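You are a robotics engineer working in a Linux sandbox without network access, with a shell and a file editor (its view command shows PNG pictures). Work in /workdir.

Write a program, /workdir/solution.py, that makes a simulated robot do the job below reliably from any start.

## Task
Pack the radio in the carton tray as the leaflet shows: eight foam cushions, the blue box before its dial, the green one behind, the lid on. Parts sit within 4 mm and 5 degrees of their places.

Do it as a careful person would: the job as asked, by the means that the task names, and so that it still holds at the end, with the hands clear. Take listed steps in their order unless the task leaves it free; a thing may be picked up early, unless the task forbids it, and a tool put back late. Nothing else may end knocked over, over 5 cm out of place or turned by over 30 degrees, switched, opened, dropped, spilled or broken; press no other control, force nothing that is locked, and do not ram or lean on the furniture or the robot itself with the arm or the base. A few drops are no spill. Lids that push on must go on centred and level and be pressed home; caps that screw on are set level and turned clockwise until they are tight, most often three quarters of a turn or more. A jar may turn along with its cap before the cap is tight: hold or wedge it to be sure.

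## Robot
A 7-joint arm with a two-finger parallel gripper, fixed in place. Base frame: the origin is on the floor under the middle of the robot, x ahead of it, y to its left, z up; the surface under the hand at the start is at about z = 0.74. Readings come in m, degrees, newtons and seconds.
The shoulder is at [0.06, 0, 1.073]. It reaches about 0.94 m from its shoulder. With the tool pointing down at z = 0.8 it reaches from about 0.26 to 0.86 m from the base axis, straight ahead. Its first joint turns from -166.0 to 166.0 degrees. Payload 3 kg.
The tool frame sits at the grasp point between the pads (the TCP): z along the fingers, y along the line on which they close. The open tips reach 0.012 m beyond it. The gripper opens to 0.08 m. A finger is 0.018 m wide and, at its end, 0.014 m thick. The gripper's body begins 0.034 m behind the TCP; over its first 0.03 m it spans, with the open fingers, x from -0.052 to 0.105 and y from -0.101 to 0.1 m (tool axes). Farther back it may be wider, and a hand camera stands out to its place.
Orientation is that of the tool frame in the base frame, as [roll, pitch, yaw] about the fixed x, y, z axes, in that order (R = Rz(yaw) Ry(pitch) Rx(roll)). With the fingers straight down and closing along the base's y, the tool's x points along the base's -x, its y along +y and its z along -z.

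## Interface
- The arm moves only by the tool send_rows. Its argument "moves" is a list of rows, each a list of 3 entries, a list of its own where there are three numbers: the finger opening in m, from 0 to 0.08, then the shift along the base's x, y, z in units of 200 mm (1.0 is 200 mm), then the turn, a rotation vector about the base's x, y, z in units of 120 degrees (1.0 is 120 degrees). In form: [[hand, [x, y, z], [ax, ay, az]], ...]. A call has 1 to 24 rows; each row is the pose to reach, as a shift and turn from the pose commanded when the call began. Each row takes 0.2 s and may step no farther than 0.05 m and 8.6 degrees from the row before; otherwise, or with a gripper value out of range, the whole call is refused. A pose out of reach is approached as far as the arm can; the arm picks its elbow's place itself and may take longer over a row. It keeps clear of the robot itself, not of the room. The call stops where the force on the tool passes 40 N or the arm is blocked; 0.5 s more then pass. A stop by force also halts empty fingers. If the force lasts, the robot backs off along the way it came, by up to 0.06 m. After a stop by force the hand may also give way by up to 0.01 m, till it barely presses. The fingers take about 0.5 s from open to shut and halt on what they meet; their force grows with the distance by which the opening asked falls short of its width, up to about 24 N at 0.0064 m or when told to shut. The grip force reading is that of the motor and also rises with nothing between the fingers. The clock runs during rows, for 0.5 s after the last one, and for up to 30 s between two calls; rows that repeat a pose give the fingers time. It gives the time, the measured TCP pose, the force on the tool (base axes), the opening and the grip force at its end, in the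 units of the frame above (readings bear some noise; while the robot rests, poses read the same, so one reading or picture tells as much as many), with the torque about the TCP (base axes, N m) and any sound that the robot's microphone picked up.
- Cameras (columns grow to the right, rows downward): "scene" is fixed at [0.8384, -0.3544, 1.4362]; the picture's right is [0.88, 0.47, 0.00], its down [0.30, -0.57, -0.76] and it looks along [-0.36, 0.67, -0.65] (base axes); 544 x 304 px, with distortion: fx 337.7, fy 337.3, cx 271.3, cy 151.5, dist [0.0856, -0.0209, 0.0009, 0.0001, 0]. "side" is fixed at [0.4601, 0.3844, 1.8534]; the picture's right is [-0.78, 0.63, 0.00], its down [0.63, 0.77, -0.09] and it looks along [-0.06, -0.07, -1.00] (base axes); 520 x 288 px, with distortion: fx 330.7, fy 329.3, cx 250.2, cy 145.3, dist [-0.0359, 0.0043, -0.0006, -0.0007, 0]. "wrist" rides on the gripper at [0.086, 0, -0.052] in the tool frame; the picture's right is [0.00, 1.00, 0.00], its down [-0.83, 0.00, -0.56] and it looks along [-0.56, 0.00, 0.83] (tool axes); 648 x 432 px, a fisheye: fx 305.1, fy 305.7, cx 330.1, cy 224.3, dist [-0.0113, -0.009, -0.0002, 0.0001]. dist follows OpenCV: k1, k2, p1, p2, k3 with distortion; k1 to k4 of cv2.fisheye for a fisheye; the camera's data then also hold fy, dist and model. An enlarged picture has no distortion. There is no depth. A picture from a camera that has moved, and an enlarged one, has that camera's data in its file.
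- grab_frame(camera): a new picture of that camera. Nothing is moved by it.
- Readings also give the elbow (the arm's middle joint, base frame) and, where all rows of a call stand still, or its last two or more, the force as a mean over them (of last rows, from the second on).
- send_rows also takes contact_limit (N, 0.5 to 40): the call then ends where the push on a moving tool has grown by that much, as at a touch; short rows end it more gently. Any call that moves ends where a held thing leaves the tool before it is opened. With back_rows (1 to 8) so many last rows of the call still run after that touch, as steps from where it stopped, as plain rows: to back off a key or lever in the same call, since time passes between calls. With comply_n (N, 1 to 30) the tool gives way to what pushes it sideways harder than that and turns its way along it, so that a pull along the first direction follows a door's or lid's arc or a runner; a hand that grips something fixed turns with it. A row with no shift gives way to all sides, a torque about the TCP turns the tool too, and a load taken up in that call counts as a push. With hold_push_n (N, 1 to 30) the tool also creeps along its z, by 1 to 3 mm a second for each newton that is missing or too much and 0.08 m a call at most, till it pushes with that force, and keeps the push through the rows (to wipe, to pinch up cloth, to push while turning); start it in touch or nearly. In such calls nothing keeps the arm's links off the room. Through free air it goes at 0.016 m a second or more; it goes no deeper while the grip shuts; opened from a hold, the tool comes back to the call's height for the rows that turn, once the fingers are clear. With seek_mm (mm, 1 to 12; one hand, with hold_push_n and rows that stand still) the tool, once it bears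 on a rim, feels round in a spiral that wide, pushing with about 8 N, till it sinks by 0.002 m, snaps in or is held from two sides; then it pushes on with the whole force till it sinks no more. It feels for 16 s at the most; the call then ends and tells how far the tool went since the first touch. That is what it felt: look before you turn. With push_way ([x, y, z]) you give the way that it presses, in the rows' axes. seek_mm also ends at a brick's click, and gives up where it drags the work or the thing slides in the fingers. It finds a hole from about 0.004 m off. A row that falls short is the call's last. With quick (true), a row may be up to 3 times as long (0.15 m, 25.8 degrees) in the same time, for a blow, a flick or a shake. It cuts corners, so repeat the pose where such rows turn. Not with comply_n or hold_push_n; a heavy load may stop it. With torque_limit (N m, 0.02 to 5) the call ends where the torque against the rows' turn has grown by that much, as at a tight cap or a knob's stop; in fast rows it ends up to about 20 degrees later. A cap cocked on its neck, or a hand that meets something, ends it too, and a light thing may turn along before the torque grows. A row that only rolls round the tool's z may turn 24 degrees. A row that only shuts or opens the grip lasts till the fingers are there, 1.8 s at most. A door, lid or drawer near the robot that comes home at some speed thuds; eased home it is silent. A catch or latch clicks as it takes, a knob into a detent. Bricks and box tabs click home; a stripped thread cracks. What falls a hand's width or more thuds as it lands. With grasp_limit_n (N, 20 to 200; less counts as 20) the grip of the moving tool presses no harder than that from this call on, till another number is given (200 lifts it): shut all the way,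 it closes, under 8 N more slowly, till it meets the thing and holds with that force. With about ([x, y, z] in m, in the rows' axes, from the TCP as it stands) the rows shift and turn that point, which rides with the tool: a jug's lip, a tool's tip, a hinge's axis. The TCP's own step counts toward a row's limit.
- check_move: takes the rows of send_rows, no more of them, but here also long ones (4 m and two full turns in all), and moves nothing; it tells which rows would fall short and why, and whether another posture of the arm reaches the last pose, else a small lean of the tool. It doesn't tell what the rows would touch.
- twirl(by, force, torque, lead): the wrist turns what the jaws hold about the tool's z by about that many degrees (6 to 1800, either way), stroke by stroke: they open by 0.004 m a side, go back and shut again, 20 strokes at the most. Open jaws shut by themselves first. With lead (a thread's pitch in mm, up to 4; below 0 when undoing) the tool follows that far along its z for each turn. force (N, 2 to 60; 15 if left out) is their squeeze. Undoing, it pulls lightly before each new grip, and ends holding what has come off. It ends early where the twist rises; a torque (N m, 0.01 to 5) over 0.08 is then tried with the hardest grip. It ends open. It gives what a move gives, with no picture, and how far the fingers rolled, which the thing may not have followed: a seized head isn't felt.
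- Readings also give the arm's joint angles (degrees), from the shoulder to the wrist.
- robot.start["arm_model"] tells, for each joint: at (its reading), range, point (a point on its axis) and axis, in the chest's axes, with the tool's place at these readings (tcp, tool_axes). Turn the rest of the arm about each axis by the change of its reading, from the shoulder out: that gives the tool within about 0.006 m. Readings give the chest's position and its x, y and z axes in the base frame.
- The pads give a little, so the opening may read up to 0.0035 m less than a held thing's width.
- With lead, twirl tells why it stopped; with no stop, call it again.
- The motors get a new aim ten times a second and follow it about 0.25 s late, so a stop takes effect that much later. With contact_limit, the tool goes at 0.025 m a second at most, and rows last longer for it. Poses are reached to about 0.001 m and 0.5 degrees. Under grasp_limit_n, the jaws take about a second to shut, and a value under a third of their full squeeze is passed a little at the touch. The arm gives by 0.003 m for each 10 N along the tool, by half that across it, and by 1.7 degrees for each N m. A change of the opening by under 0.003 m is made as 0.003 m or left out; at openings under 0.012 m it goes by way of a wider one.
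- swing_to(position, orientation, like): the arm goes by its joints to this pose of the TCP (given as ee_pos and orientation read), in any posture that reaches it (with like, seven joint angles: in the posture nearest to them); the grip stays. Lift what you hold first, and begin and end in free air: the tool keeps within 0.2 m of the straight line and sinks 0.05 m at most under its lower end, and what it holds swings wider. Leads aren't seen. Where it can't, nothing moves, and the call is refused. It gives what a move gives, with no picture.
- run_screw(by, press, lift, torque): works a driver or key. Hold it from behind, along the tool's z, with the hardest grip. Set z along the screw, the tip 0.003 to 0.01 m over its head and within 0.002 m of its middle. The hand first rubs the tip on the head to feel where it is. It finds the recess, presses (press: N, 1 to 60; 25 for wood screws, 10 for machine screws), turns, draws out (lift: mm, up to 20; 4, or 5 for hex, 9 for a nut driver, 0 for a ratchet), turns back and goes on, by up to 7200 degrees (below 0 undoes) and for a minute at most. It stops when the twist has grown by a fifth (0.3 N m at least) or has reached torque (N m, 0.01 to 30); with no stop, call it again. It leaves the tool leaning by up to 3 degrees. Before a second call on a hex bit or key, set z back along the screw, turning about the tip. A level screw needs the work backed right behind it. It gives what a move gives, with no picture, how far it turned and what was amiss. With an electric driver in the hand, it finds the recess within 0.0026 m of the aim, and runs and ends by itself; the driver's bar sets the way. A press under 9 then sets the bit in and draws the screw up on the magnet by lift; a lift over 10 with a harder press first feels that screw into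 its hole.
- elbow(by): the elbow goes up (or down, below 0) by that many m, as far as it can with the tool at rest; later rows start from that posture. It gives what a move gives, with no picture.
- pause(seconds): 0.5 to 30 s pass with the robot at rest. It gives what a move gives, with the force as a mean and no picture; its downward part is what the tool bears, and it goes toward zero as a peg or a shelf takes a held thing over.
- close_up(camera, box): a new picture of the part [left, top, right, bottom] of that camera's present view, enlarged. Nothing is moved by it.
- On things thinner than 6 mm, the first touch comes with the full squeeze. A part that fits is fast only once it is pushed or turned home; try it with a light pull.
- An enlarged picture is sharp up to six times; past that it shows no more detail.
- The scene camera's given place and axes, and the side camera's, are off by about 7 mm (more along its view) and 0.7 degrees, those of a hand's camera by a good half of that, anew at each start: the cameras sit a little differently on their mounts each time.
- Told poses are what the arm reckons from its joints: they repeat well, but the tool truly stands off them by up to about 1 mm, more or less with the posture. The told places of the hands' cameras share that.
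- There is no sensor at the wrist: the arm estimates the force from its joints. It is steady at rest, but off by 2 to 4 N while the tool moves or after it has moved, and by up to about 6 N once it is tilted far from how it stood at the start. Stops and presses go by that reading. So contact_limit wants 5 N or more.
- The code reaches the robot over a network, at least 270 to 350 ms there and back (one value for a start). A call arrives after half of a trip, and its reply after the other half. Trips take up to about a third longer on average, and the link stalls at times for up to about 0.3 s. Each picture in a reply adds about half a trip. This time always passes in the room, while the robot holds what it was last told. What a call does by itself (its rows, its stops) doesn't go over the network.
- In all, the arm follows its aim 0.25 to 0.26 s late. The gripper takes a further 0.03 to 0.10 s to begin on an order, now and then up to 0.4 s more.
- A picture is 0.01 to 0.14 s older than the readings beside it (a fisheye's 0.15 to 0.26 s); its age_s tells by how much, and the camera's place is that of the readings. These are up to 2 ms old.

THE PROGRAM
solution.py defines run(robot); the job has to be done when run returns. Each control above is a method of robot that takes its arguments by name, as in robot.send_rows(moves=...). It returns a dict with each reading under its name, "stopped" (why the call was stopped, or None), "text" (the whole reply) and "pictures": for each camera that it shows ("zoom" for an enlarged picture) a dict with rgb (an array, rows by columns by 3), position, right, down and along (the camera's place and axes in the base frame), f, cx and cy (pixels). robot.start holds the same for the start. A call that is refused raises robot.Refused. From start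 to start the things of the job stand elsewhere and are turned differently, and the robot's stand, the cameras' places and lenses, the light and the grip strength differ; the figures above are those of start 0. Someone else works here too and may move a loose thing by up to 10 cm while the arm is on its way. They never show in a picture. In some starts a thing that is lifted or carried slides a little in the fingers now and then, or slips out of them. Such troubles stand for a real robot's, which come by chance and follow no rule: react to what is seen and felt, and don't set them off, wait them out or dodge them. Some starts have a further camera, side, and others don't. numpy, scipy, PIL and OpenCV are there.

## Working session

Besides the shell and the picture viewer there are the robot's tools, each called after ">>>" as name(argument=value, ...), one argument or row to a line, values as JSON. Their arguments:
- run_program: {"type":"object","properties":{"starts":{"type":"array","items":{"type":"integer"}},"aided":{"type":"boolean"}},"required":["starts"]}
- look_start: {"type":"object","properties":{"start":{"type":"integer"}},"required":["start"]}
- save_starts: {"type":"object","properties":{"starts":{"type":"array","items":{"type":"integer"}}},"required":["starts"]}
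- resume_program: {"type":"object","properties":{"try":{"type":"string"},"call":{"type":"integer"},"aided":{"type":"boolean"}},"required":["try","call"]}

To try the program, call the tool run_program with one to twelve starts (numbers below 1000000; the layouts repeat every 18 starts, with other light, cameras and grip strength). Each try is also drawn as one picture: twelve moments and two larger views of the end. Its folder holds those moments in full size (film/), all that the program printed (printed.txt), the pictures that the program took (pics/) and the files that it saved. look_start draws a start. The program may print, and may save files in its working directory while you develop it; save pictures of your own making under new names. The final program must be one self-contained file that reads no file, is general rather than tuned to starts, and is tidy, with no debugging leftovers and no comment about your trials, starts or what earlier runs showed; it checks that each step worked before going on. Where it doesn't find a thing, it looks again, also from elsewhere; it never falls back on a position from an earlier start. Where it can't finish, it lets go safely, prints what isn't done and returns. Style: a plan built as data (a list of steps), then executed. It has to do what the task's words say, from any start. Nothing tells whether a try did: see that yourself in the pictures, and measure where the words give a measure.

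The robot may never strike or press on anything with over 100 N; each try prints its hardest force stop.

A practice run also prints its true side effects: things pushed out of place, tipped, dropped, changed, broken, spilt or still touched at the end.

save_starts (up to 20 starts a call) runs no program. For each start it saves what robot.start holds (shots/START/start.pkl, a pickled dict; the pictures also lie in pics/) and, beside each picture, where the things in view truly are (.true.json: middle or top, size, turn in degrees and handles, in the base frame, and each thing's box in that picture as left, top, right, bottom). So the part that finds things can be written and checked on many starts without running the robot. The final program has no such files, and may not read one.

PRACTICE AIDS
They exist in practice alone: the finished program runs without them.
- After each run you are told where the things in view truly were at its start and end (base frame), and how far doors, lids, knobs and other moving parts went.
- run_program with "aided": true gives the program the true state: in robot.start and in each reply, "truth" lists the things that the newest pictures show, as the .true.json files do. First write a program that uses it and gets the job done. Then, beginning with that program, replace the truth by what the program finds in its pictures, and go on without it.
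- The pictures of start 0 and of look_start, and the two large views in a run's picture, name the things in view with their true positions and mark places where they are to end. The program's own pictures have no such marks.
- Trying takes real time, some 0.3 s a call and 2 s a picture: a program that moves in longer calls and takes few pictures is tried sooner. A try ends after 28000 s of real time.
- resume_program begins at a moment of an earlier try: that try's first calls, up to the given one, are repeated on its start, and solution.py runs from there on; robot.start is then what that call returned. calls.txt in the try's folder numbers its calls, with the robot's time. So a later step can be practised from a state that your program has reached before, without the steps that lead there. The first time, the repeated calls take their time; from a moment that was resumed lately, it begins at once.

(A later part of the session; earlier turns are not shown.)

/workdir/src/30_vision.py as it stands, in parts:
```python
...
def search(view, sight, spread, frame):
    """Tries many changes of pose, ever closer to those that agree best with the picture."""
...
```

>>> run_program(
  starts=[1,3,4,5,6,8],
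  aided=true,
)

```text
start 1: the program ran to its end; ended at 684 s after 336 calls; force stops 0; side effects: none; picture: runs/021_start1/film.png
truly, at the start (base frame, m): shallow carton tray middle [0.516, 0.423, 0.757], turned -25.0 degrees; foam cushion cap middle [0.172, 0.629, 0.777], turned -44.0 degrees; foam cushion cap middle [0.238, 0.565, 0.777], turned 46.0 degrees; foam cushion cap middle [0.305, 0.501, 0.777], turned 136.0 degrees; foam cushion cap middle [0.374, 0.573, 0.777], turned -134.0 degrees; foam cushion cap middle [0.308, 0.637, 0.777], turned 178.0 degrees; foam cushion cap middle [0.241, 0.701, 0.777], turned -88.0 degrees; foam cushion cap middle [0.377, 0.709, 0.777], turned 4.0 degrees; foam cushion cap middle [0.443, 0.645, 0.777], turned 90.0 degrees; red table radio middle [0.623, 0.172, 0.802], turned -7.0 degrees; blue lead box middle [0.715, 0.074, 0.811], turned 40.0 degrees; green aerial box middle [0.743, 0.041, 0.811], turned 40.0 degrees; carton lid with a handle middle [0.802, 0.251, 0.773], turned -50.0 degrees
truly, at the end (base frame, m): shallow carton tray middle [0.515, 0.422, 0.757], turned -23.0 degrees; foam cushion cap middle [0.562, 0.352, 0.772], turned 67.0 degrees; foam cushion cap middle [0.432, 0.408, 0.772], turned -23.0 degrees; foam cushion cap middle [0.468, 0.492, 0.772], turned -113.0 degrees; foam cushion cap middle [0.598, 0.436, 0.772], turned 157.0 degrees; foam cushion cap middle [0.562, 0.349, 0.842], turned 105.0 degrees; foam cushion cap middle [0.469, 0.491, 0.842], turned -61.0 degrees; foam cushion cap middle [0.598, 0.435, 0.842], turned -171.0 degrees; foam cushion cap middle [0.431, 0.407, 0.842], turned 31.0 degrees; red table radio middle [0.516, 0.421, 0.815],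 turned -24.0 degrees; blue lead box middle [0.492, 0.361, 0.804], turned -23.0 degrees; green aerial box middle [0.543, 0.48, 0.804], turned -24.0 degrees; carton lid with a handle middle [0.516, 0.421, 0.872], turned -24.0 degrees; leaflet for the packed radio middle [0.739, 0.64, 0.873], turned -45.0 degrees; board for foam cushions middle [0.322, 0.651, 0.744], turned -44.0 degrees; board for the radio middle [0.751, 0.195, 0.755], turned -50.0 degrees

start 3: the program ran to its end; ended at 574 s after 281 calls; force stops 0; side effects: none; picture: runs/021_start3/film.png
truly, at the start (base frame, m): shallow carton tray middle [0.475, 0.514, 0.757], turned -111.0 degrees; foam cushion cap middle [0.078, 0.685, 0.777], turned -50.0 degrees; foam cushion cap middle [0.138, 0.615, 0.777], turned 40.0 degrees; foam cushion cap middle [0.198, 0.545, 0.777], turned 130.0 degrees; foam cushion cap middle [0.274, 0.61, 0.777], turned -140.0 degrees; foam cushion cap middle [0.214, 0.68, 0.777], turned 172.0 degrees; foam cushion cap middle [0.154, 0.75, 0.777], turned -94.0 degrees; foam cushion cap middle [0.29, 0.745, 0.777], turned -2.0 degrees; foam cushion cap middle [0.35, 0.675, 0.777], turned 85.0 degrees; red table radio middle [0.582, 0.209, 0.802], turned 107.0 degrees; blue lead box middle [0.686, 0.113, 0.811], turned 45.0 degrees; green aerial box middle [0.717, 0.082, 0.811], turned 45.0 degrees; carton lid with a handle middle [0.757, 0.297, 0.773], turned -45.0 degrees; board for foam cushions middle [0.229, 0.693, 0.744], turned -50.0 degrees
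truly, at the end (base frame, m): shallow carton tray middle [0.477, 0.517, 0.757], turned -110.0 degrees; foam cushion cap middle [0.41, 0.466, 0.772], turned -20.0 degrees; foam cushion cap middle [0.458, 0.599, 0.772], turned -110.0 degrees; foam cushion cap middle [0.544, 0.568, 0.772], turned 160.0 degrees; foam cushion cap middle [0.496, 0.435, 0.772], turned 70.0 degrees; foam cushion cap middle [0.459, 0.599, 0.842], turned -72.0 degrees; foam cushion cap middle [0.411, 0.466, 0.842], turned 31.0 degrees; foam cushion cap middle [0.544, 0.567, 0.842], turned -160.0 degrees; foam cushion cap middle [0.496, 0.435, 0.842], turned 139.0 degrees; red table radio middle [0.477, 0.517, 0.815], turned 70.0 degrees; blue lead box middle [0.537, 0.497, 0.804], turned 70.0 degrees; green aerial box middle [0.416, 0.539, 0.804], turned 70.0 degrees; carton lid with a handle middle [0.478, 0.517, 0.872], turned 70.0 degrees; leaflet for the packed radio middle [0.671, 0.692, 0.873], turned -46.0 degrees; board for foam cushions middle [0.229, 0.693, 0.744], turned -50.0 degrees; board for the radio middle [0.711, 0.237, 0.755], turned -45.0 degrees

start 4: the program ran to its end; ended at 311 s after 151 calls; force stops 0; side effects: none; picture: runs/021_start4/film.png
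truly, at the start (base frame, m): shallow carton tray middle [0.579, 0.498, 0.757], turned -44.0 degrees; foam cushion cap middle [0.188, 0.628, 0.777], turned -41.0 degrees; foam cushion cap middle [0.257, 0.568, 0.777], turned 49.0 degrees; foam cushion cap middle [0.326, 0.507, 0.777], turned 139.0 degrees; foam cushion cap middle [0.392, 0.582, 0.777], turned -131.0 degrees; foam cushion cap middle [0.323, 0.643, 0.777], turned -179.0 degrees; foam cushion cap middle [0.254, 0.703, 0.777], turned -85.0 degrees; foam cushion cap middle [0.389, 0.718, 0.777], turned 7.0 degrees; foam cushion cap middle [0.458, 0.657, 0.777], turned 93.0 degrees; red table radio middle [0.681, 0.18, 0.802], turned 132.0 degrees; blue lead box middle [0.76, 0.109, 0.811], turned 47.0 degrees; green aerial box middle [0.792, 0.079, 0.811], turned 47.0 degrees; carton lid with a handle middle [0.859, 0.262, 0.773], turned -26.0 degrees; board for foam cushions middle [0.336, 0.658, 0.744], turned -41.0 degrees
truly, at the end (base frame, m): shallow carton tray middle [0.581, 0.496, 0.757], turned -43.0 degrees; foam cushion cap middle [0.601, 0.414, 0.772], turned 47.0 degrees; foam cushion cap middle [0.498, 0.512, 0.772], turned -43.0 degrees; foam cushion cap middle [0.561, 0.579, 0.772], turned -133.0 degrees; foam cushion cap middle [0.664, 0.48, 0.772], turned 137.0 degrees; foam cushion cap middle [0.323, 0.643, 0.777], turned -174.0 degrees; foam cushion cap middle [0.254, 0.703, 0.777], turned -83.0 degrees; foam cushion cap middle [0.389, 0.718, 0.777], turned 2.0 degrees; foam cushion cap middle [0.458, 0.657, 0.777], turned 91.0 degrees; red table radio middle [0.582, 0.495, 0.815], turned -43.0 degrees; blue lead box middle [0.76, 0.109, 0.811], turned 47.0 degrees; green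 aerial box middle [0.792, 0.079, 0.811], turned 47.0 degrees; carton lid with a handle middle [0.859, 0.262, 0.773], turned -26.0 degrees; board for foam cushions middle [0.336, 0.658, 0.744], turned -41.0 degrees
Stopped because the radio's dial can't be told from its back. Not done: find the dial, blue box, green box, high cushion 1, high cushion 2, high cushion 3, high cushion 4, check the pack, lid

start 5: the program ran to its end; ended at 831 s after 419 calls; force stops 0; side effects: none; picture: runs/021_start5/film.png
truly, at the start (base frame, m): shallow carton tray middle [0.569, 0.313, 0.757], turned -24.0 degrees; foam cushion cap middle [0.176, 0.44, 0.777], turned -35.0 degrees; foam cushion cap middle [0.251, 0.387, 0.777], turned 55.0 degrees; foam cushion cap middle [0.326, 0.334, 0.777], turned 145.0 degrees; foam cushion cap middle [0.384, 0.416, 0.777], turned -125.0 degrees; foam cushion cap middle [0.308, 0.469, 0.777], turned -173.0 degrees; foam cushion cap middle [0.233, 0.522, 0.777], turned -79.0 degrees; foam cushion cap middle [0.366, 0.55, 0.777], turned 13.0 degrees; foam cushion cap middle [0.441, 0.498, 0.777], turned 99.0 degrees; red table radio middle [0.6, 0.021, 0.802], turned -45.0 degrees; blue lead box middle [0.684, -0.062, 0.811], turned 45.0 degrees; green aerial box middle [0.715, -0.093, 0.811], turned 45.0 degrees; carton lid with a handle middle [0.754, 0.122, 0.773], turned -45.0 degrees; board for the radio middle [0.708, 0.062, 0.755], turned -45.0 degrees; leaflet for the packed radio middle [0.74, 0.5, 0.873], turned -44.0 degrees; board for foam cushions middle [0.32, 0.485, 0.744], turned -35.0 degrees
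truly, at the end (base frame, m): shallow carton tray middle [0.565, 0.314, 0.757], turned -26.0 degrees; foam cushion cap middle [0.521, 0.386, 0.772], turned -116.0 degrees; foam cushion cap middle [0.609, 0.242, 0.772], turned 64.0 degrees; foam cushion cap middle [0.481, 0.304, 0.772], turned -26.0 degrees; foam cushion cap middle [0.648, 0.324, 0.772], turned 154.0 degrees; foam cushion cap middle [0.608, 0.243, 0.842], turned 102.0 degrees; foam cushion cap middle [0.521, 0.385, 0.842], turned -63.0 degrees; foam cushion cap middle [0.648, 0.325, 0.842], turned -164.0 degrees; foam cushion cap middle [0.482, 0.304, 0.842], turned 23.0 degrees; red table radio middle [0.564, 0.314, 0.815], turned -26.0 degrees; blue lead box middle [0.539, 0.254, 0.804], turned -26.0 degrees; green aerial box middle [0.594, 0.373, 0.804], turned -25.0 degrees; carton lid with a handle middle [0.564, 0.314, 0.872], turned -26.0 degrees; leaflet for the packed radio middle [0.74, 0.5, 0.873], turned -44.0 degrees; board for the radio middle [0.708, 0.062, 0.755], turned -45.0 degrees; board for foam cushions middle [0.32, 0.485, 0.744], turned -35.0 degrees

start 6: the program ran to its end; ended at 632 s after 305 calls; force stops 0; side effects: none; picture: runs/021_start6/film.png
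truly, at the start (base frame, m): shallow carton tray middle [0.46, 0.366, 0.757], turned -88.0 degrees; foam cushion cap middle [0.093, 0.628, 0.777], turned -49.0 degrees; foam cushion cap middle [0.153, 0.559, 0.777], turned 41.0 degrees; foam cushion cap middle [0.213, 0.49, 0.777], turned 131.0 degrees; foam cushion cap middle [0.289, 0.555, 0.777], turned -139.0 degrees; foam cushion cap middle [0.228, 0.625, 0.777], turned 173.0 degrees; foam cushion cap middle [0.168, 0.694, 0.777], turned -93.0 degrees; foam cushion cap middle [0.304, 0.69, 0.777], turned -1.0 degrees; foam cushion cap middle [0.364, 0.621, 0.777], turned 85.0 degrees; red table radio middle [0.59, 0.133, 0.802], turned -61.0 degrees; blue lead box middle [0.677, 0.034, 0.811], turned 39.0 degrees; green aerial box middle [0.704, 0.0, 0.811], turned 39.0 degrees; carton lid with a handle middle [0.766, 0.21, 0.773], turned -51.0 degrees; board for foam cushions middle [0.243, 0.638, 0.744], turned -49.0 degrees
truly, at the end (base frame, m): shallow carton tray middle [0.46, 0.364, 0.757], turned -87.0 degrees; foam cushion cap middle [0.418, 0.291, 0.772], turned 3.0 degrees; foam cushion cap middle [0.412, 0.433, 0.772], turned -87.0 degrees; foam cushion cap middle [0.503, 0.437, 0.772], turned -177.0 degrees; foam cushion cap middle [0.51, 0.296, 0.772], turned 93.0 degrees; foam cushion cap middle [0.419, 0.293, 0.842], turned 50.0 degrees; foam cushion cap middle [0.503, 0.438, 0.842], turned -133.0 degrees; foam cushion cap middle [0.51, 0.296, 0.842], turned 146.0 degrees; foam cushion cap middle [0.412, 0.433, 0.842], turned -51.0 degrees; red table radio middle [0.461, 0.365, 0.815], turned -88.0 degrees; blue lead box middle [0.397, 0.361, 0.804], turned 93.0 degrees; green aerial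 box middle [0.525, 0.368, 0.804], turned 92.0 degrees; carton lid with a handle middle [0.462, 0.366, 0.872], turned 93.0 degrees; leaflet for the packed radio middle [0.679, 0.624, 0.873], turned -45.0 degrees; board for the radio middle [0.714, 0.155, 0.755], turned -51.0 degrees; board for foam cushions middle [0.243, 0.638, 0.744], turned -49.0 degrees

start 8: the program ran to its end; ended at 632 s after 301 calls; force stops 0; side effects: none; picture: runs/021_start8/film.png
truly, at the start (base frame, m): shallow carton tray middle [0.523, 0.368, 0.757], turned 124.0 degrees; foam cushion cap middle [0.054, 0.572, 0.777], turned -41.0 degrees; foam cushion cap middle [0.123, 0.511, 0.777], turned 49.0 degrees; foam cushion cap middle [0.192, 0.451, 0.777], turned 139.0 degrees; foam cushion cap middle [0.258, 0.526, 0.777], turned -131.0 degrees; foam cushion cap middle [0.189, 0.587, 0.777], turned -179.0 degrees; foam cushion cap middle [0.119, 0.647, 0.777], turned -85.0 degrees; foam cushion cap middle [0.254, 0.662, 0.777], turned 7.0 degrees; foam cushion cap middle [0.324, 0.601, 0.777], turned 93.0 degrees; red table radio middle [0.566, 0.09, 0.802], turned -50.0 degrees; blue lead box middle [0.642, 0.0, 0.811], turned 40.0 degrees; green aerial box middle [0.671, -0.034, 0.811], turned 40.0 degrees; carton lid with a handle middle [0.729, 0.177, 0.773], turned -50.0 degrees; board for foam cushions middle [0.202, 0.602, 0.744], turned -41.0 degrees
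truly, at the end (base frame, m): shallow carton tray middle [0.521, 0.37, 0.757], turned 126.0 degrees; foam cushion cap middle [0.526, 0.286, 0.772], turned 36.0 degrees; foam cushion cap middle [0.442, 0.4, 0.772], turned -54.0 degrees; foam cushion cap middle [0.516, 0.455, 0.772], turned -144.0 degrees; foam cushion cap middle [0.6, 0.34, 0.772], turned 126.0 degrees; foam cushion cap middle [0.443, 0.401, 0.842], turned -11.0 degrees; foam cushion cap middle [0.526, 0.288, 0.842], turned 80.0 degrees; foam cushion cap middle [0.516, 0.455, 0.842], turned -97.0 degrees; foam cushion cap middle [0.599, 0.341, 0.842], turned 173.0 degrees; red table radio middle [0.521, 0.371, 0.815], turned 126.0 degrees; blue lead box middle [0.571, 0.408, 0.804], turned 126.0 degrees; green aerial box middle [0.468, 0.331, 0.804], turned 126.0 degrees; carton lid with a handle middle [0.52, 0.369, 0.872], turned 126.0 degrees; leaflet for the packed radio middle [0.623, 0.6, 0.873], turned -46.0 degrees; board for the radio middle [0.678, 0.121, 0.755], turned -50.0 degrees; board for foam cushions middle [0.202, 0.602, 0.744], turned -41.0 degrees
```

```bash
cd /workdir; cat > dev/odd.sh <<'E'
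#!/bin/bash
# odd.sh RUN : unusual events
for d in runs/$1*; do echo "== $d"; grep -E "left the tool|NEAR|SEATED.*False|lower False|JOINTS|SHORT|Traceback|Error|DRAGGED|CHOOSE.*None|END|thud" $d/log.txt | cut -c1-${2:-200} | head -${3:-25}; python3 - $d/log.txt <<'P'
import sys,re
for l in open(sys.argv[1]):
    m=re.search(r' (see_held|see_pack|pick|is_seated|review) .*?(\d\.\d\d)/(\d+) moved \[([^\]]*)\]\[([^\]]*)\]',l)
    if m:
        t=[abs(float(x)) for x in m[4].split()]; r=[abs(float(x)) for x in m[5].split()]
        if float(m[2])<0.62 or max(t)>2.6 or max(r)>2.5: print('   ?',l.strip()[:150])
P
done
E
chmod +x dev/odd.sh; dev/odd.sh 021
```

```text
== runs/021_start1
[1 5s] send_rows JOINTS [2.1, 24.6, -40.6, 83.1, 14.0, 90.2, -9.2] [0.2499, -0.0469, 1.3339]
[2 6s] elbow JOINTS [-7.8, 21.7, -27.4, 83.6, 8.6, 89.2, -5.8] [0.238, -0.0631, 1.34]
[3 7s] send_rows JOINTS [-7.8, 21.7, -27.5, 83.6, 8.6, 89.2, -5.8] [0.238, -0.0631, 1.34]
[4 8s] elbow JOINTS [-7.8, 21.7, -27.5, 83.6, 8.6, 89.2, -5.8] [0.238, -0.0631, 1.34]
[12 24s] send_rows JOINTS [64.7, 22.2, 31.4, 83.7, -10.1, 89.1, 6.7] [0.0998, 0.185, 1.3389]
[13 25s] elbow JOINTS [64.7, 22.1, 31.3, 83.8, -10.2, 89.1, 6.7] [0.0998, 0.185, 1.3389]
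[23 77s] send_rows JOINTS [16.1, 27.5, 27.8, 110.3, -17.4, 46.2, -94.7] [0.2522, 0.0951, 1.3202]
[24 78s] elbow JOINTS [31.5, 25.0, 11.3, 110.6, -6.7, 44.9, -101.6] [0.228, 0.122, 1.3249]
[26 82s] send_rows JOINTS [22.7, 27.2, 22.3, 97.2, -11.9, 57.9, -158.8] [0.2441, 0.1109, 1.319]
[27 84s] elbow JOINTS [22.7, 27.2, 22.3, 97.2, -11.9, 57.9, -158.8] [0.2441, 0.1109, 1.319]
[34 100s] send_rows JOINTS [36.7, 22.4, 23.1, 116.9, -5.3, 34.0, -29.2] [0.1941, 0.1401, 1.3359]
[35 101s] elbow JOINTS [36.7, 22.4, 23.1, 116.9, -5.3, 34.0, -29.2] [0.1941, 0.1401, 1.3359]
[37 106s] send_rows JOINTS [39.8, 39.6, 22.9, 98.6, -20.2, 45.9, -64.2] [0.239, 0.1909, 1.268]
[38 107s] elbow JOINTS [47.5, 37.9, 14.0, 99.1, -12.1, 44.5, -69.0] [0.2191, 0.203, 1.273]
[62 147s] send_rows JOINTS [31.2, 40.4, 20.5, 99.6, -19.0, 43.8, -94.7] [0.2711, 0.161, 1.2631]
[63 149s] elbow JOINTS [41.0, 38.6, 9.5, 100.0, -8.6, 42.4, -100.9] [0.2481, 0.181, 1.2691]
[122 252s] send_rows JOINTS [25.4, 32.4, 21.8, 86.4, -11.4, 66.5, -65.7] [0.258, 0.1278, 1.299]
[123 253s] elbow JOINTS [25.5, 32.4, 21.8, 86.5, -11.4, 66.4, -65.5] [0.258, 0.1278, 1.299]
[124 257s] send_rows JOINTS [22.2, 45.7, 35.0, 61.3, -22.4, 84.1, -154.0] [0.2951, 0.1469, 1.245]
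[125 258s] elbow JOINTS [27.6, 43.4, 25.0, 61.7, -15.2, 82.8, -156.9] [0.284, 0.1571, 1.2509]
[168 341s] send_rows JOINTS [13.9, 39.0, 38.9, 90.0, -27.7, 60.9, -57.8] [0.289, 0.1099, 1.2782]
[169 342s] elbow JOINTS [31.4, 33.2, 16.2, 91.1, -11.2, 57.2, -66.8] [0.2522, 0.1452, 1.2938]
[170 346s] send_rows JOINTS [17.7, 37.1, 34.4, 87.1, -22.6, 62.9, -163.0] [0.2788, 0.119, 1.2839]
[171 348s] elbow JOINTS [25.2, 34.5, 24.4, 87.5, -15.5, 61.4, -166.8] [0.2641, 0.1339, 1.291]
[173 351s] send_rows JOINTS [26.0, 34.1, 22.9, 87.9, -14.4, 61.1, -157.6] [0.2621, 0.134, 1.2921]
   ? [167 335s]   v52 is_seated green boxx1 0.76/80 moved [ 3.9 -0.9 -0.4][-0.1  0.  -0.1] vs [ 0.4 -2.5 -0.7] yaw -0.3 tilt 0.1/0
   ? [195 388s]   v60 is_seated green boxx1 0.72/76 moved [ 3.7 -1.1 -0. ][-0.1  0.  -0.1] vs [ 5.5 -4.2 -0.3] yaw -0.4 tilt 0.1/0
   ? [199 399s]   v61 is_seated green boxx1 0.81/86 moved [-3.7 -1.5 -0.1][0.  0.1 0.5] vs [-1.5 -1.8 -0.4] yaw 0.2 tilt 0.1/0
   ? [202 404s]   v62 is_seated green boxx1 0.68/86 moved [-3.6 -1.8 -0.1][-0.  -0.1 -0.1] vs [-1.7 -2.  -0.4] yaw -0.3 tilt 0.1/0
   ? [231 456s]   v71 see_held highx1 0.76/126 moved [-2.8 -0.8  2.2][-0.1 -2.6 -0.2]-10
   ? [235 464s]   v72 see_held highx1 0.67/118 moved [ 2.4 -0.6 -2.6][-0.1  2.8  0. ]-0
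   ? [245 489s]   v73 is_seated highx1 0.84/85 moved [-5.  -1.5  0.1][-0.   0.1  0.6] vs [-0.6 -0.3 -0.2] yaw 24.2 tilt 0.1/90
   ? [248 496s]   v74 is_seated highx1 0.68/149 moved [-4.7 -1.7  0.1][ 0.1 -0.1  1.2] vs [-0.4 -0.6 -0.2] yaw 24.8 tilt 0.1/90
   ? [270 544s]   v79 is_seated highx1 0.88/116 moved [-1.1 -3.  -0. ][ 0.   0.1 -0. ] vs [-0.8 -0.4 -0.3] yaw -16.4 tilt 0.1/90
== runs/021_start3
[1 5s] send_rows JOINTS [59.2, -39.5, -64.9, 123.3, -30.1, 85.8, 30.7] [0.035, -0.1882, 1.3389]
[2 7s] elbow JOINTS [21.8, -17.0, -37.8, 125.2, -8.0, 77.3, 11.3] [0.051, -0.0579, 1.3941]
[3 9s] send_rows JOINTS [5.7, 26.0, -45.7, 83.1, 16.3, 90.5, -10.3] [0.2551, -0.0401, 1.332]
[4 10s] elbow JOINTS [-0.3, 23.6, -37.3, 83.4, 12.5, 89.7, -7.9] [0.246, -0.051, 1.336]
[6 14s] send_rows JOINTS [18.1, 20.7, -22.2, 84.1, 6.9, 88.5, -4.4] [0.2443, 0.027, 1.3421]
[7 15s] elbow JOINTS [18.1, 20.7, -22.2, 84.1, 6.9, 88.5, -4.4] [0.2443, 0.027, 1.3421]
[13 26s] send_rows JOINTS [73.2, 20.9, 20.7, 83.5, -6.5, 89.0, 4.3] [0.0851, 0.1849, 1.341]
[14 28s] elbow JOINTS [73.1, 20.8, 20.7, 83.6, -6.4, 89.0, 4.3] [0.086, 0.1851, 1.341]
[24 79s] send_rows JOINTS [28.9, 32.9, 24.4, 101.1, -17.3, 49.9, -95.5] [0.2491, 0.1431, 1.2979]
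[25 81s] elbow JOINTS [44.4, 30.4, 6.8, 101.8, -4.6, 48.2, -103.2] [0.2181, 0.1681, 1.304]
[125 267s] send_rows JOINTS [49.8, 7.9, -38.1, 127.5, 4.7, 36.4, 9.0] [0.168, 0.049, 1.377]
[126 268s] elbow JOINTS [49.8, 7.9, -38.1, 127.5, 4.7, 36.4, 9.0] [0.168, 0.049, 1.377]
[128 272s] send_rows JOINTS [33.3, 27.1, -25.1, 106.9, 14.9, 49.4, -43.7] [0.255, 0.086, 1.3202]
[129 274s] elbow JOINTS [19.9, 25.2, -10.4, 107.2, 5.9, 48.3, -38.0] [0.26, 0.057, 1.3252]
[168 343s] send_rows JOINTS [51.7, 49.9, 20.3, 78.8, -18.9, 54.7, -54.0] [0.2179, 0.246, 1.2171]
[169 344s] elbow JOINTS [61.1, 48.0, 7.5, 79.3, -7.0, 53.2, -59.9] [0.1912, 0.2592, 1.2241]
[177 359s] send_rows JOINTS [63.8, 22.4, -20.1, 114.4, 11.1, 44.6, 58.5] [0.1701, 0.1599, 1.3351]
[178 361s] elbow JOINTS [63.8, 22.5, -20.1, 114.4, 10.9, 44.7, 58.5] [0.1701, 0.1599, 1.3351]
[180 362s] send_rows JOINTS [65.1, 22.6, -21.1, 115.2, 8.2, 42.1, 60.3] [0.1679, 0.1622, 1.3349]
[181 364s] elbow JOINTS [65.1, 22.7, -21.1, 115.2, 8.2, 42.1, 60.2] [0.1679, 0.1622, 1.3349]
[182 366s] send_rows JOINTS [65.2, 27.5, -21.0, 115.5, 11.5, 37.5, 58.2] [0.177, 0.1822, 1.3181]
[183 368s] send_rows JOINTS [65.5, 27.6, -20.9, 115.2, 11.3, 37.7, 58.7] [0.1761, 0.1829, 1.3171]
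[184 370s] elbow JOINTS [65.5, 27.6, -20.9, 115.2, 11.4, 37.7, 58.7] [0.1761, 0.1829, 1.3171]
[185 376s] send_rows JOINTS [65.3, 28.0, -20.6, 114.5, 11.5, 38.0, 58.5] [0.177, 0.1839, 1.3161]
[186 378s] send_rows JOINTS [65.6, 27.9, -20.6, 114.6, 11.3, 38.0, 58.9] [0.176, 0.185, 1.3159]
   ? [45 119s]   v17 see_held lowx1 0.73/92 moved [ 1.5  0.1 -2.7][1.1 1.6 0.5]-7
   ? [51 128s]   v18 see_pack trayx1 0.91/99 moved [ 2.  -3.1  0.1][-0.1  0.2  0.6]0 vs [ 1.5  3.1 -0.1] yaw -0.1 tilt 0.2/0
   ? [62 149s]   v22 see_pack trayx2 0.92/100 moved [-2.9  2.2  0.6][ 0.  -0.   0.1]0 vs [-1.6  1.1  0.4] yaw 0.0 tilt 0.0/0
   ? [86 190s]   v28 is_seated lowx1 0.78/96 moved [ 2.7 -1.   0.7][-0.  -0.   0.6] vs [-0.5  0.2  0.4] yaw 0.2 tilt 0.0/0
   ? [97 211s]   v32 see_pack trayx4 0.66/360 moved [ 4.1  0.1 -0.2][-0.2  0.3 -0.6]0 vs [ 0.9  2.5 -0.4] yaw -0.3 tilt 0.3/0
   ? [174 350s]   v55 see_held highx1 0.73/117 moved [-2.4  0.5  1.8][ 0.3 -2.6 -0.9]1
   ? [179 361s]   v56 see_held highx1 0.74/119 moved [ 2.5  0.1 -2.7][0.2 2.9 0.3]-1
   ? [194 391s]   v57 is_seated highx1 0.84/105 moved [ 0.2 -4.6  0.3][ 0.   0.1 -0.6] vs [-0.6 -0.2 -0. ] yaw 16.4 tilt 0.1/90
   ? [215 437s]   v62 is_seated highx1 0.74/81 moved [ 0.5 -2.9 -0.1][-0.  0.  0.] vs [-0.9  0.4 -0.4] yaw 7.9 tilt 0.0/90
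   ? [257 526s]   v72 is_seated highx1 0.86/116 moved [ 1.2 -3.2  0.3][ 0.1  0.  -0.5] vs [-1.1  0.3 -0. ] yaw 10.0 tilt 0.1/90
== runs/021_start4
[1 5s] send_rows JOINTS [44.6, -23.5, -52.2, 125.3, -14.7, 78.5, 22.5] [0.0491, -0.102, 1.383]
[2 6s] elbow JOINTS [17.0, -15.8, -28.5, 125.9, -4.6, 76.5, 13.6] [0.056, -0.0422, 1.3968]
[3 9s] send_rows JOINTS [0.4, 23.8, -38.3, 83.6, 13.2, 89.6, -8.6] [0.2469, -0.05, 1.3361]
[4 10s] elbow JOINTS [-12.1, 20.9, -22.1, 83.7, 7.0, 88.9, -4.6] [0.2341, -0.069, 1.3411]
[10 22s] send_rows JOINTS [42.6, 20.7, 21.2, 83.9, -6.5, 88.8, 4.0] [0.1749, 0.1458, 1.3409]
[11 24s] elbow JOINTS [42.6, 20.7, 21.2, 83.9, -6.4, 88.7, 4.0] [0.1749, 0.1458, 1.3409]
[13 28s] send_rows JOINTS [62.2, 23.0, 34.8, 83.4, -11.7, 89.6, 7.8] [0.105, 0.186, 1.337]
[14 30s] elbow JOINTS [85.7, 19.8, 5.3, 83.7, -1.8, 88.6, 1.4] [0.0662, 0.1842, 1.3421]
[26 86s] send_rows JOINTS [30.3, 47.3, 20.5, 63.9, -16.1, 71.3, -159.0] [0.291, 0.1691, 1.23]
[27 88s] elbow JOINTS [30.3, 47.3, 20.5, 63.9, -16.1, 71.3, -159.0] [0.291, 0.1681, 1.23]
[72 171s] SEATED low False [-1.9 -1.4  0.1][-0.1  0.1  0.1]
[90 204s] send_rows JOINTS [48.1, 13.3, 20.5, 130.5, 0.0, 28.0, -26.2] [0.137, 0.129, 1.3632]
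[91 205s] elbow JOINTS [48.1, 13.3, 20.5, 130.5, 0.0, 28.0, -26.2] [0.138, 0.129, 1.363]
[93 209s] send_rows JOINTS [51.3, 27.3, 20.9, 119.0, -15.9, 36.3, -55.5] [0.17, 0.1852, 1.3181]
[94 210s] elbow JOINTS [51.3, 27.3, 20.9, 119.0, -15.9, 36.3, -55.5] [0.17, 0.1852, 1.3181]
[100 218s] send_rows JOINTS [51.5, 29.2, 20.6, 118.7, -17.3, 34.9, -54.6] [0.1751, 0.1919, 1.3108]
[101 219s] elbow JOINTS [51.5, 29.2, 20.6, 118.7, -17.3, 34.9, -54.6] [0.1751, 0.1919, 1.3108]
[138 289s] send_rows JOINTS [24.1, 42.8, 25.6, 83.3, -20.4, 58.2, -81.6] [0.291, 0.1418, 1.254]
[139 291s] elbow JOINTS [32.2, 40.6, 14.9, 83.9, -11.7, 56.7, -86.0] [0.2742, 0.1599, 1.2611]
[151 310s] END real 333 cpu 42
   ? [67 160s]   v23 is_seated lowx1 0.79/152 moved [5.6 0.8 0.7][-0.1 -0.1  0.2] vs [ 1.  -0.5  0.4] yaw 0.2 tilt 0.1/0
   ? [70 168s]   v24 is_seated lowx1 0.79/117 moved [5.9 1.1 0.1][ 0.1  0.  -0.1] vs [ 1.  -1.  -0.2] yaw -0.1 tilt 0.1/0
   ? [72 171s]   v25 is_seated lowx1 0.71/140 moved [5.8 1.  0.1][ 0.1  0.1 -0. ] vs [ 1.  -0.9 -0.2] yaw -0.0 tilt 0.1/0
   ? [126 262s]   v40 see_pack trayx4 0.69/435 moved [-3.1  1.6  0.2][-0.1 -0.3  0.6]-0 vs [ 0.4 -0.4  0. ] yaw -0.7 tilt 0.3/0
== runs/021_start5
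[1 4s] send_rows JOINTS [-7.9, 21.7, -27.4, 83.6, 8.8, 89.2, -5.8] [0.238, -0.063, 1.3399]
[2 6s] elbow JOINTS [-7.9, 21.7, -27.4, 83.5, 8.8, 89.2, -5.8] [0.238, -0.063, 1.3399]
[10 21s] send_rows JOINTS [69.4, 21.5, 25.7, 83.4, -8.4, 89.3, 5.3] [0.0919, 0.186, 1.3399]
[11 22s] elbow JOINTS [69.3, 21.5, 25.7, 83.5, -8.4, 89.2, 5.3] [0.0919, 0.186, 1.3399]
[23 78s] send_rows JOINTS [7.2, 22.6, 26.5, 105.5, -12.3, 54.8, -157.8] [0.243, 0.06, 1.3359]
[24 79s] elbow JOINTS [7.2, 22.6, 26.5, 105.5, -12.3, 54.8, -157.8] [0.243, 0.06, 1.3359]
[26 85s] send_rows JOINTS [4.3, 11.5, 21.3, 136.2, 30.1, 23.4, -78.8] [0.196, 0.0402, 1.3671]
[27 86s] elbow JOINTS [4.4, 11.5, 21.3, 136.2, 30.0, 23.4, -78.8] [0.196, 0.0402, 1.3671]
[28 87s] send_rows JOINTS [4.4, 11.5, 21.3, 136.2, 30.0, 23.4, -78.8] [0.196, 0.0402, 1.3671]
[29 88s] elbow JOINTS [4.4, 11.5, 21.3, 136.2, 30.0, 23.4, -78.8] [0.196, 0.0402, 1.3671]
[31 93s] send_rows JOINTS [9.0, -16.9, 27.0, 145.4, 7.7, 40.0, 9.2] [0.0331, 0.0338, 1.3968]
[32 94s] elbow JOINTS [9.0, -16.9, 27.0, 145.4, 7.7, 40.0, 9.2] [0.0331, 0.0338, 1.3968]
[34 98s] send_rows JOINTS [10.5, 6.3, 44.9, 141.3, -24.1, 29.4, 66.6] [0.141, 0.074, 1.3812]
[35 99s] elbow JOINTS [10.5, 6.3, 44.9, 141.3, -24.1, 29.4, 66.6] [0.14, 0.074, 1.381]
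[37 103s] send_rows JOINTS [6.3, 24.6, 45.5, 132.8, -32.5, 33.7, 22.5] [0.236, 0.0791, 1.3362]
[38 105s] elbow JOINTS [47.2, 16.8, 6.6, 134.4, -4.0, 28.9, 2.7] [0.1679, 0.1309, 1.3521]
[53 131s] send_rows JOINTS [53.3, -7.5, 22.6, 157.5, 18.7, 21.6, -41.1] [0.055, 0.0467, 1.3961]
[54 132s] elbow JOINTS [53.3, -7.5, 22.5, 157.5, 18.8, 21.7, -41.3] [0.0551, 0.0462, 1.3962]
[55 133s] send_rows JOINTS [53.3, -7.5, 22.5, 157.5, 18.8, 21.7, -41.3] [0.0551, 0.0462, 1.3962]
[56 134s] elbow JOINTS [53.3, -7.5, 22.5, 157.5, 18.8, 21.7, -41.3] [0.0551, 0.0462, 1.3962]
[58 138s] send_rows JOINTS [51.8, 7.3, 22.0, 150.2, -6.8, 23.2, -64.3] [0.107, 0.1099, 1.377]
[59 139s] elbow JOINTS [51.8, 7.3, 22.0, 150.2, -6.8, 23.2, -64.3] [0.107, 0.1099, 1.377]
[74 165s] send_rows JOINTS [68.4, 10.0, 21.5, 98.7, -5.9, 80.5, -0.7] [0.0799, 0.1329, 1.3711]
[75 166s] elbow JOINTS [68.2, 9.9, 21.6, 98.8, -5.8, 80.3, -0.8] [0.0802, 0.1321, 1.3709]
[76 168s] send_rows JOINTS [92.0, 44.7, 26.7, 47.1, -17.0, 103.5, 6.4] [0.0129, 0.273, 1.2459]
   ? [125 307s]   v40 see_held lowx1 0.77/101 moved [ 2.4  0.6 -8.6][ 0.1 -0.6  0.1]-4
   ? [141 334s]   v42 see_pack trayx3 0.78/336 moved [5.2 1.4 0.4][-0.1 -0.  -1.2]0 vs [-0.4  0.6  0.2] yaw -0.1 tilt 0.1/0
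   ? [155 356s]   v46 see_held lowx1 0.73/108 moved [ 2.4  0.7 -2.7][-0.6 -1.3 -0.1]-7
   ? [229 480s]   v61 is_seated blue boxx1 0.78/76 moved [ 3.  -0.5 -0.1][ 0.1 -0.   0.1] vs [-0.9 -0.6 -0.4] yaw -0.4 tilt 0.1/0
== runs/021_start6
[1 5s] send_rows JOINTS [53.7, -32.0, -62.1, 123.7, -23.8, 82.6, 26.0] [0.0389, -0.152, 1.361]
[2 7s] elbow JOINTS [14.2, -15.2, -30.5, 125.0, -5.6, 77.2, 9.9] [0.0561, -0.0441, 1.397]
[3 9s] send_rows JOINTS [0.4, 23.8, -38.3, 83.4, 13.1, 89.9, -8.5] [0.247, -0.0501, 1.3359]
[4 10s] elbow JOINTS [-17.8, 20.3, -15.0, 83.6, 4.7, 88.9, -3.1] [0.2288, -0.077, 1.342]
[10 22s] send_rows JOINTS [38.5, 21.6, 26.6, 83.6, -8.6, 89.1, 5.4] [0.1822, 0.1439, 1.34]
[11 23s] elbow JOINTS [38.4, 21.4, 26.6, 83.8, -8.5, 89.0, 5.4] [0.181, 0.1428, 1.34]
[13 27s] send_rows JOINTS [58.8, 24.1, 39.3, 83.3, -13.4, 89.9, 8.7] [0.1119, 0.187, 1.3361]
[14 28s] elbow JOINTS [72.4, 20.9, 21.6, 83.6, -6.7, 89.0, 4.4] [0.087, 0.1852, 1.3408]
[31 96s] send_rows JOINTS [16.1, -28.1, 24.9, 154.4, 19.1, 42.5, -21.3] [-0.029, 0.0102, 1.387]
[32 98s] elbow JOINTS [31.8, -26.0, 8.8, 154.8, 7.7, 40.9, -12.9] [-0.002, -0.0238, 1.393]
[34 102s] send_rows JOINTS [44.8, 13.7, 21.0, 130.6, -2.6, 27.2, -18.9] [0.1451, 0.126, 1.362]
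[35 103s] elbow JOINTS [44.8, 13.7, 21.0, 130.6, -2.6, 27.2, -18.9] [0.1451, 0.126, 1.362]
[37 109s] send_rows JOINTS [37.5, 30.0, 31.6, 120.4, -40.5, 29.9, -122.0] [0.208, 0.1679, 1.3109]
[38 110s] elbow JOINTS [46.7, 27.6, 22.2, 121.4, -32.0, 27.0, -127.1] [0.1839, 0.177, 1.318]
[39 112s] send_rows JOINTS [46.7, 27.6, 22.3, 121.4, -32.1, 27.0, -127.1] [0.1839, 0.177, 1.318]
[40 113s] elbow JOINTS [63.2, 25.5, 6.2, 122.5, -17.2, 24.0, -137.1] [0.1471, 0.191, 1.323]
[47 125s] send_rows JOINTS [59.4, 25.9, -22.4, 122.0, 3.8, 38.9, -63.9] [0.1918, 0.1621, 1.324]
[48 126s] elbow JOINTS [59.3, 26.0, -22.4, 121.9, 3.8, 38.9, -63.9] [0.1929, 0.162, 1.3239]
[49 128s] send_rows JOINTS [58.5, 28.2, -23.4, 120.5, 4.8, 39.0, -59.4] [0.2011, 0.167, 1.316]
[50 130s] elbow JOINTS [40.6, 26.1, -5.6, 120.3, -8.9, 39.6, -49.6] [0.2271, 0.1321, 1.321]
[75 172s] send_rows JOINTS [55.2, 7.9, 24.2, 137.9, -4.5, 25.0, -2.7] [0.0991, 0.116, 1.376]
[76 173s] elbow JOINTS [55.2, 7.9, 24.2, 137.9, -4.5, 25.0, -2.7] [0.0991, 0.116, 1.376]
[78 177s] send_rows JOINTS [57.1, 24.3, 24.7, 125.1, -17.7, 33.6, -36.3] [0.1389, 0.1851, 1.3302]
[79 179s] elbow JOINTS [80.3, 22.0, 2.2, 125.6, -1.2, 32.1, -47.7] [0.09, 0.1929, 1.3349]
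[86 191s] send_rows JOINTS [77.6, 25.2, -26.6, 119.7, 17.0, 38.9, 38.0] [0.1389, 0.189, 1.327]
   ? [89 194s]   v27 see_held lowx1 0.51/101 moved [-0.3  0.1  0.2][-0.9  0.4  0.1]2
   ? [112 233s]   v33 see_pack trayx4 0.77/419 moved [-2.9  0.4 -0.2][-0.2 -0.1  0.3]-0 vs [ 0.9  0.4 -0.4] yaw 0.0 tilt 0.2/0
== runs/021_start8
[1 5s] send_rows JOINTS [56.8, -36.1, -64.1, 123.3, -27.6, 84.2, 28.6] [0.0359, -0.172, 1.3491]
[2 7s] elbow JOINTS [19.9, -16.0, -36.5, 124.6, -7.2, 77.4, 10.7] [0.055, -0.0542, 1.3951]
[3 9s] send_rows JOINTS [4.6, 25.2, -43.9, 83.5, 15.4, 90.0, -10.1] [0.2531, -0.0421, 1.334]
[4 10s] elbow JOINTS [-7.1, 21.8, -28.3, 83.8, 9.0, 88.9, -6.0] [0.2382, -0.0621, 1.3401]
[12 26s] send_rows JOINTS [68.1, 21.8, 27.3, 83.3, -9.0, 89.4, 5.9] [0.0939, 0.1859, 1.339]
[13 27s] elbow JOINTS [68.0, 21.8, 27.3, 83.4, -8.9, 89.4, 5.8] [0.0939, 0.1859, 1.339]
[26 88s] send_rows JOINTS [14.9, 23.4, 24.5, 103.9, -11.7, 55.1, -158.6] [0.2391, 0.083, 1.3329]
[27 89s] elbow JOINTS [14.9, 23.4, 24.5, 103.9, -11.7, 55.1, -158.6] [0.2391, 0.083, 1.3329]
[34 105s] send_rows JOINTS [32.5, 10.2, 33.4, 137.6, -2.1, 25.2, -26.6] [0.1401, 0.1049, 1.372]
[35 106s] elbow JOINTS [32.5, 10.2, 33.4, 137.6, -2.1, 25.2, -26.6] [0.1401, 0.1049, 1.372]
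[37 110s] send_rows JOINTS [36.1, 28.3, 31.3, 120.9, -23.9, 36.9, -55.1] [0.2061, 0.1589, 1.3182]
[38 112s] elbow JOINTS [48.3, 25.6, 19.2, 121.5, -13.9, 35.0, -61.7] [0.1769, 0.1721, 1.324]
[53 139s] send_rows JOINTS [49.4, -5.0, 22.8, 154.4, 15.4, 21.6, -36.0] [0.0671, 0.057, 1.3943]
[54 140s] elbow JOINTS [49.4, -5.0, 22.8, 154.4, 15.4, 21.6, -36.0] [0.0671, 0.057, 1.3943]
[63 156s] send_rows JOINTS [24.4, 40.1, 20.7, 100.1, -19.4, 43.5, -69.4] [0.2873, 0.135, 1.2649]
[64 157s] elbow JOINTS [35.6, 38.2, 8.3, 100.6, -7.7, 42.0, -76.5] [0.2641, 0.161, 1.271]
[72 172s] send_rows JOINTS [55.8, 1.3, 25.5, 147.9, 4.2, 21.2, -16.0] [0.076, 0.087, 1.387]
[73 173s] elbow JOINTS [55.8, 1.3, 25.5, 147.9, 4.2, 21.2, -16.1] [0.076, 0.087, 1.387]
[75 177s] send_rows JOINTS [61.0, 16.9, 22.8, 136.3, -13.9, 28.6, -43.8] [0.112, 0.159, 1.3531]
[76 178s] elbow JOINTS [61.0, 16.9, 22.8, 136.3, -13.9, 28.6, -43.8] [0.112, 0.159, 1.3531]
[78 180s] send_rows JOINTS [62.4, 20.7, 20.9, 135.7, -17.2, 25.7, -41.3] [0.119, 0.1758, 1.3409]
[79 181s] elbow JOINTS [62.4, 20.7, 20.9, 135.7, -17.2, 25.7, -41.3] [0.119, 0.1758, 1.3409]
[83 187s] send_rows JOINTS [61.3, 19.2, 22.2, 136.0, -16.2, 26.9, -42.0] [0.1168, 0.169, 1.346]
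[84 188s] elbow JOINTS [61.3, 19.2, 22.2, 136.0, -16.2, 26.9, -42.0] [0.1168, 0.169, 1.346]
[93 207s] send_rows JOINTS [66.4, 9.2, 22.4, 137.5, -5.5, 24.3, -1.7] [0.081, 0.1279, 1.3729]
   ? [46 124s]   v17 see_held lowx1 0.80/100 moved [-1.8 -0.4 -0.2][ 0.8  3.4 -0.2]1
   ? [71 166s]   v23 see_pack trayx2 0.84/157 moved [ 3.8 -0.8  0.2][ 0.1 -0.   0.4]-0 vs [-0.7 -0.2  0. ] yaw 0.1 tilt 0.1/0
   ? [86 192s]   v27 see_held lowx1 0.77/106 moved [ 3.2 -0.7 -2. ][-0.7  0.9  0.6]-0
   ? [92 202s]   v28 is_seated lowx1 0.84/95 moved [2.8 1.6 0.1][0.1 0.  0.3] vs [-0.6 -0.7 -0.2] yaw 0.1 tilt 0.1/0
   ? [208 426s]   v57 is_seated highx1 0.84/93 moved [ 1.3 -3.5 -0. ][-0.1 -0.   0.4] vs [-0.1 -0.5 -0.3] yaw 21.3 tilt 0.1/90
```

```bash
cd /workdir; sed -i 's/|JOINTS|/|/' dev/odd.sh; sed -i 's/max(t)>2.6/max(t)>${4:-2.6}/' dev/odd.sh; sed -i "s/max(t)>\${4:-2.6}/max(t)>float(sys.argv[2])/; s/python3 - \$d\/log.txt/python3 - \$d\/log.txt \${4:-2.6}/" dev/odd.sh; dev/odd.sh 021 230 25 99 | grep -v '?'; tail -12 runs/021_start4/log.txt | grep -v JOINTS | cut -c1-200
```

```text
== runs/021_start1
[175 352s] SEATED green box False [ 1.6 -0.2  1.5][-0.3 -0.2  0.1]
[202 404s] SEATED green box False [ 0.7 -0.2 -1.1][ 0.  -0.1  0.1]
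[336 684s] END real 713 cpu 57
== runs/021_start3
[281 574s] END real 619 cpu 52
== runs/021_start4
[72 171s] SEATED low False [-1.9 -1.4  0.1][-0.1  0.1  0.1]
[151 310s] END real 333 cpu 42
== runs/021_start5
[419 830s] END real 852 cpu 105
== runs/021_start6
[305 631s] END real 683 cpu 56
== runs/021_start8
[301 632s] END real 683 cpu 53
[140 291s]   v44 see_pack trayx5 0.76/104 moved [-0.4  0.2  0.1][-0.  -0.   0.1]0 vs [ 0.6 -0.8 -0.1] yaw -0.5 tilt 0.0/0
[142 296s] send_rows STOP row 3: touch [580.9 496.3 867.6] F [1.1, 0.1, -4.6] T [0.11, 0.05, 0.13] w 0.016 []
[142 296s] lower True [0.1 0.  0.5][-0.2 -0.  -0. ] [ 1.1  0.1 -4.6]
[143 297s] fingers 34 -> 34.0 F [ 1.1  0.3 -0.2]
[145 299s]   v45 see_pack trayx5 0.62/111 moved [-1.4  1.2 -0.3][-0.  -0.2  0.5]0 vs [ 0.8 -1.6 -0.5] yaw -0.0 tilt 0.2/0
[145 299s]   v45 is_seated radiox1 0.95/99 moved [ 1.8 -0.4  0.1][-0.1 -0.   0. ] vs [ 0.9 -0.4  0. ] yaw -0.5 tilt 0.1/0
[145 299s] SEATED radio True [0.6 0.9 0. ][ 0.   0.  -0.5]
[145 299s] STEP 6 find the dial
[147 304s]   v46 see_pack trayx6 0.79/369 moved [-0.5 -0.7 -0.6][-0.1 -0.1 -0.4]-0 vs [ 1.6 -1.4 -0.8] yaw -0.4 tilt 0.2/0
[149 307s]   v47 see_pack trayx6 0.79/368 moved [-0.1 -0.1 -0.4][-0.1 -0.  -0.1]-0 vs [ 1.8 -1.4 -0.6] yaw -0.5 tilt 0.1/0
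[151 310s]   v48 see_pack trayx6 0.81/409 moved [ 0.6 -0.  -0.5][-0.2 -0.   0.1]-0 vs [ 1.4 -1.  -0.7] yaw -0.4 tilt 0.2/0
[151 310s] END real 333 cpu 42
```

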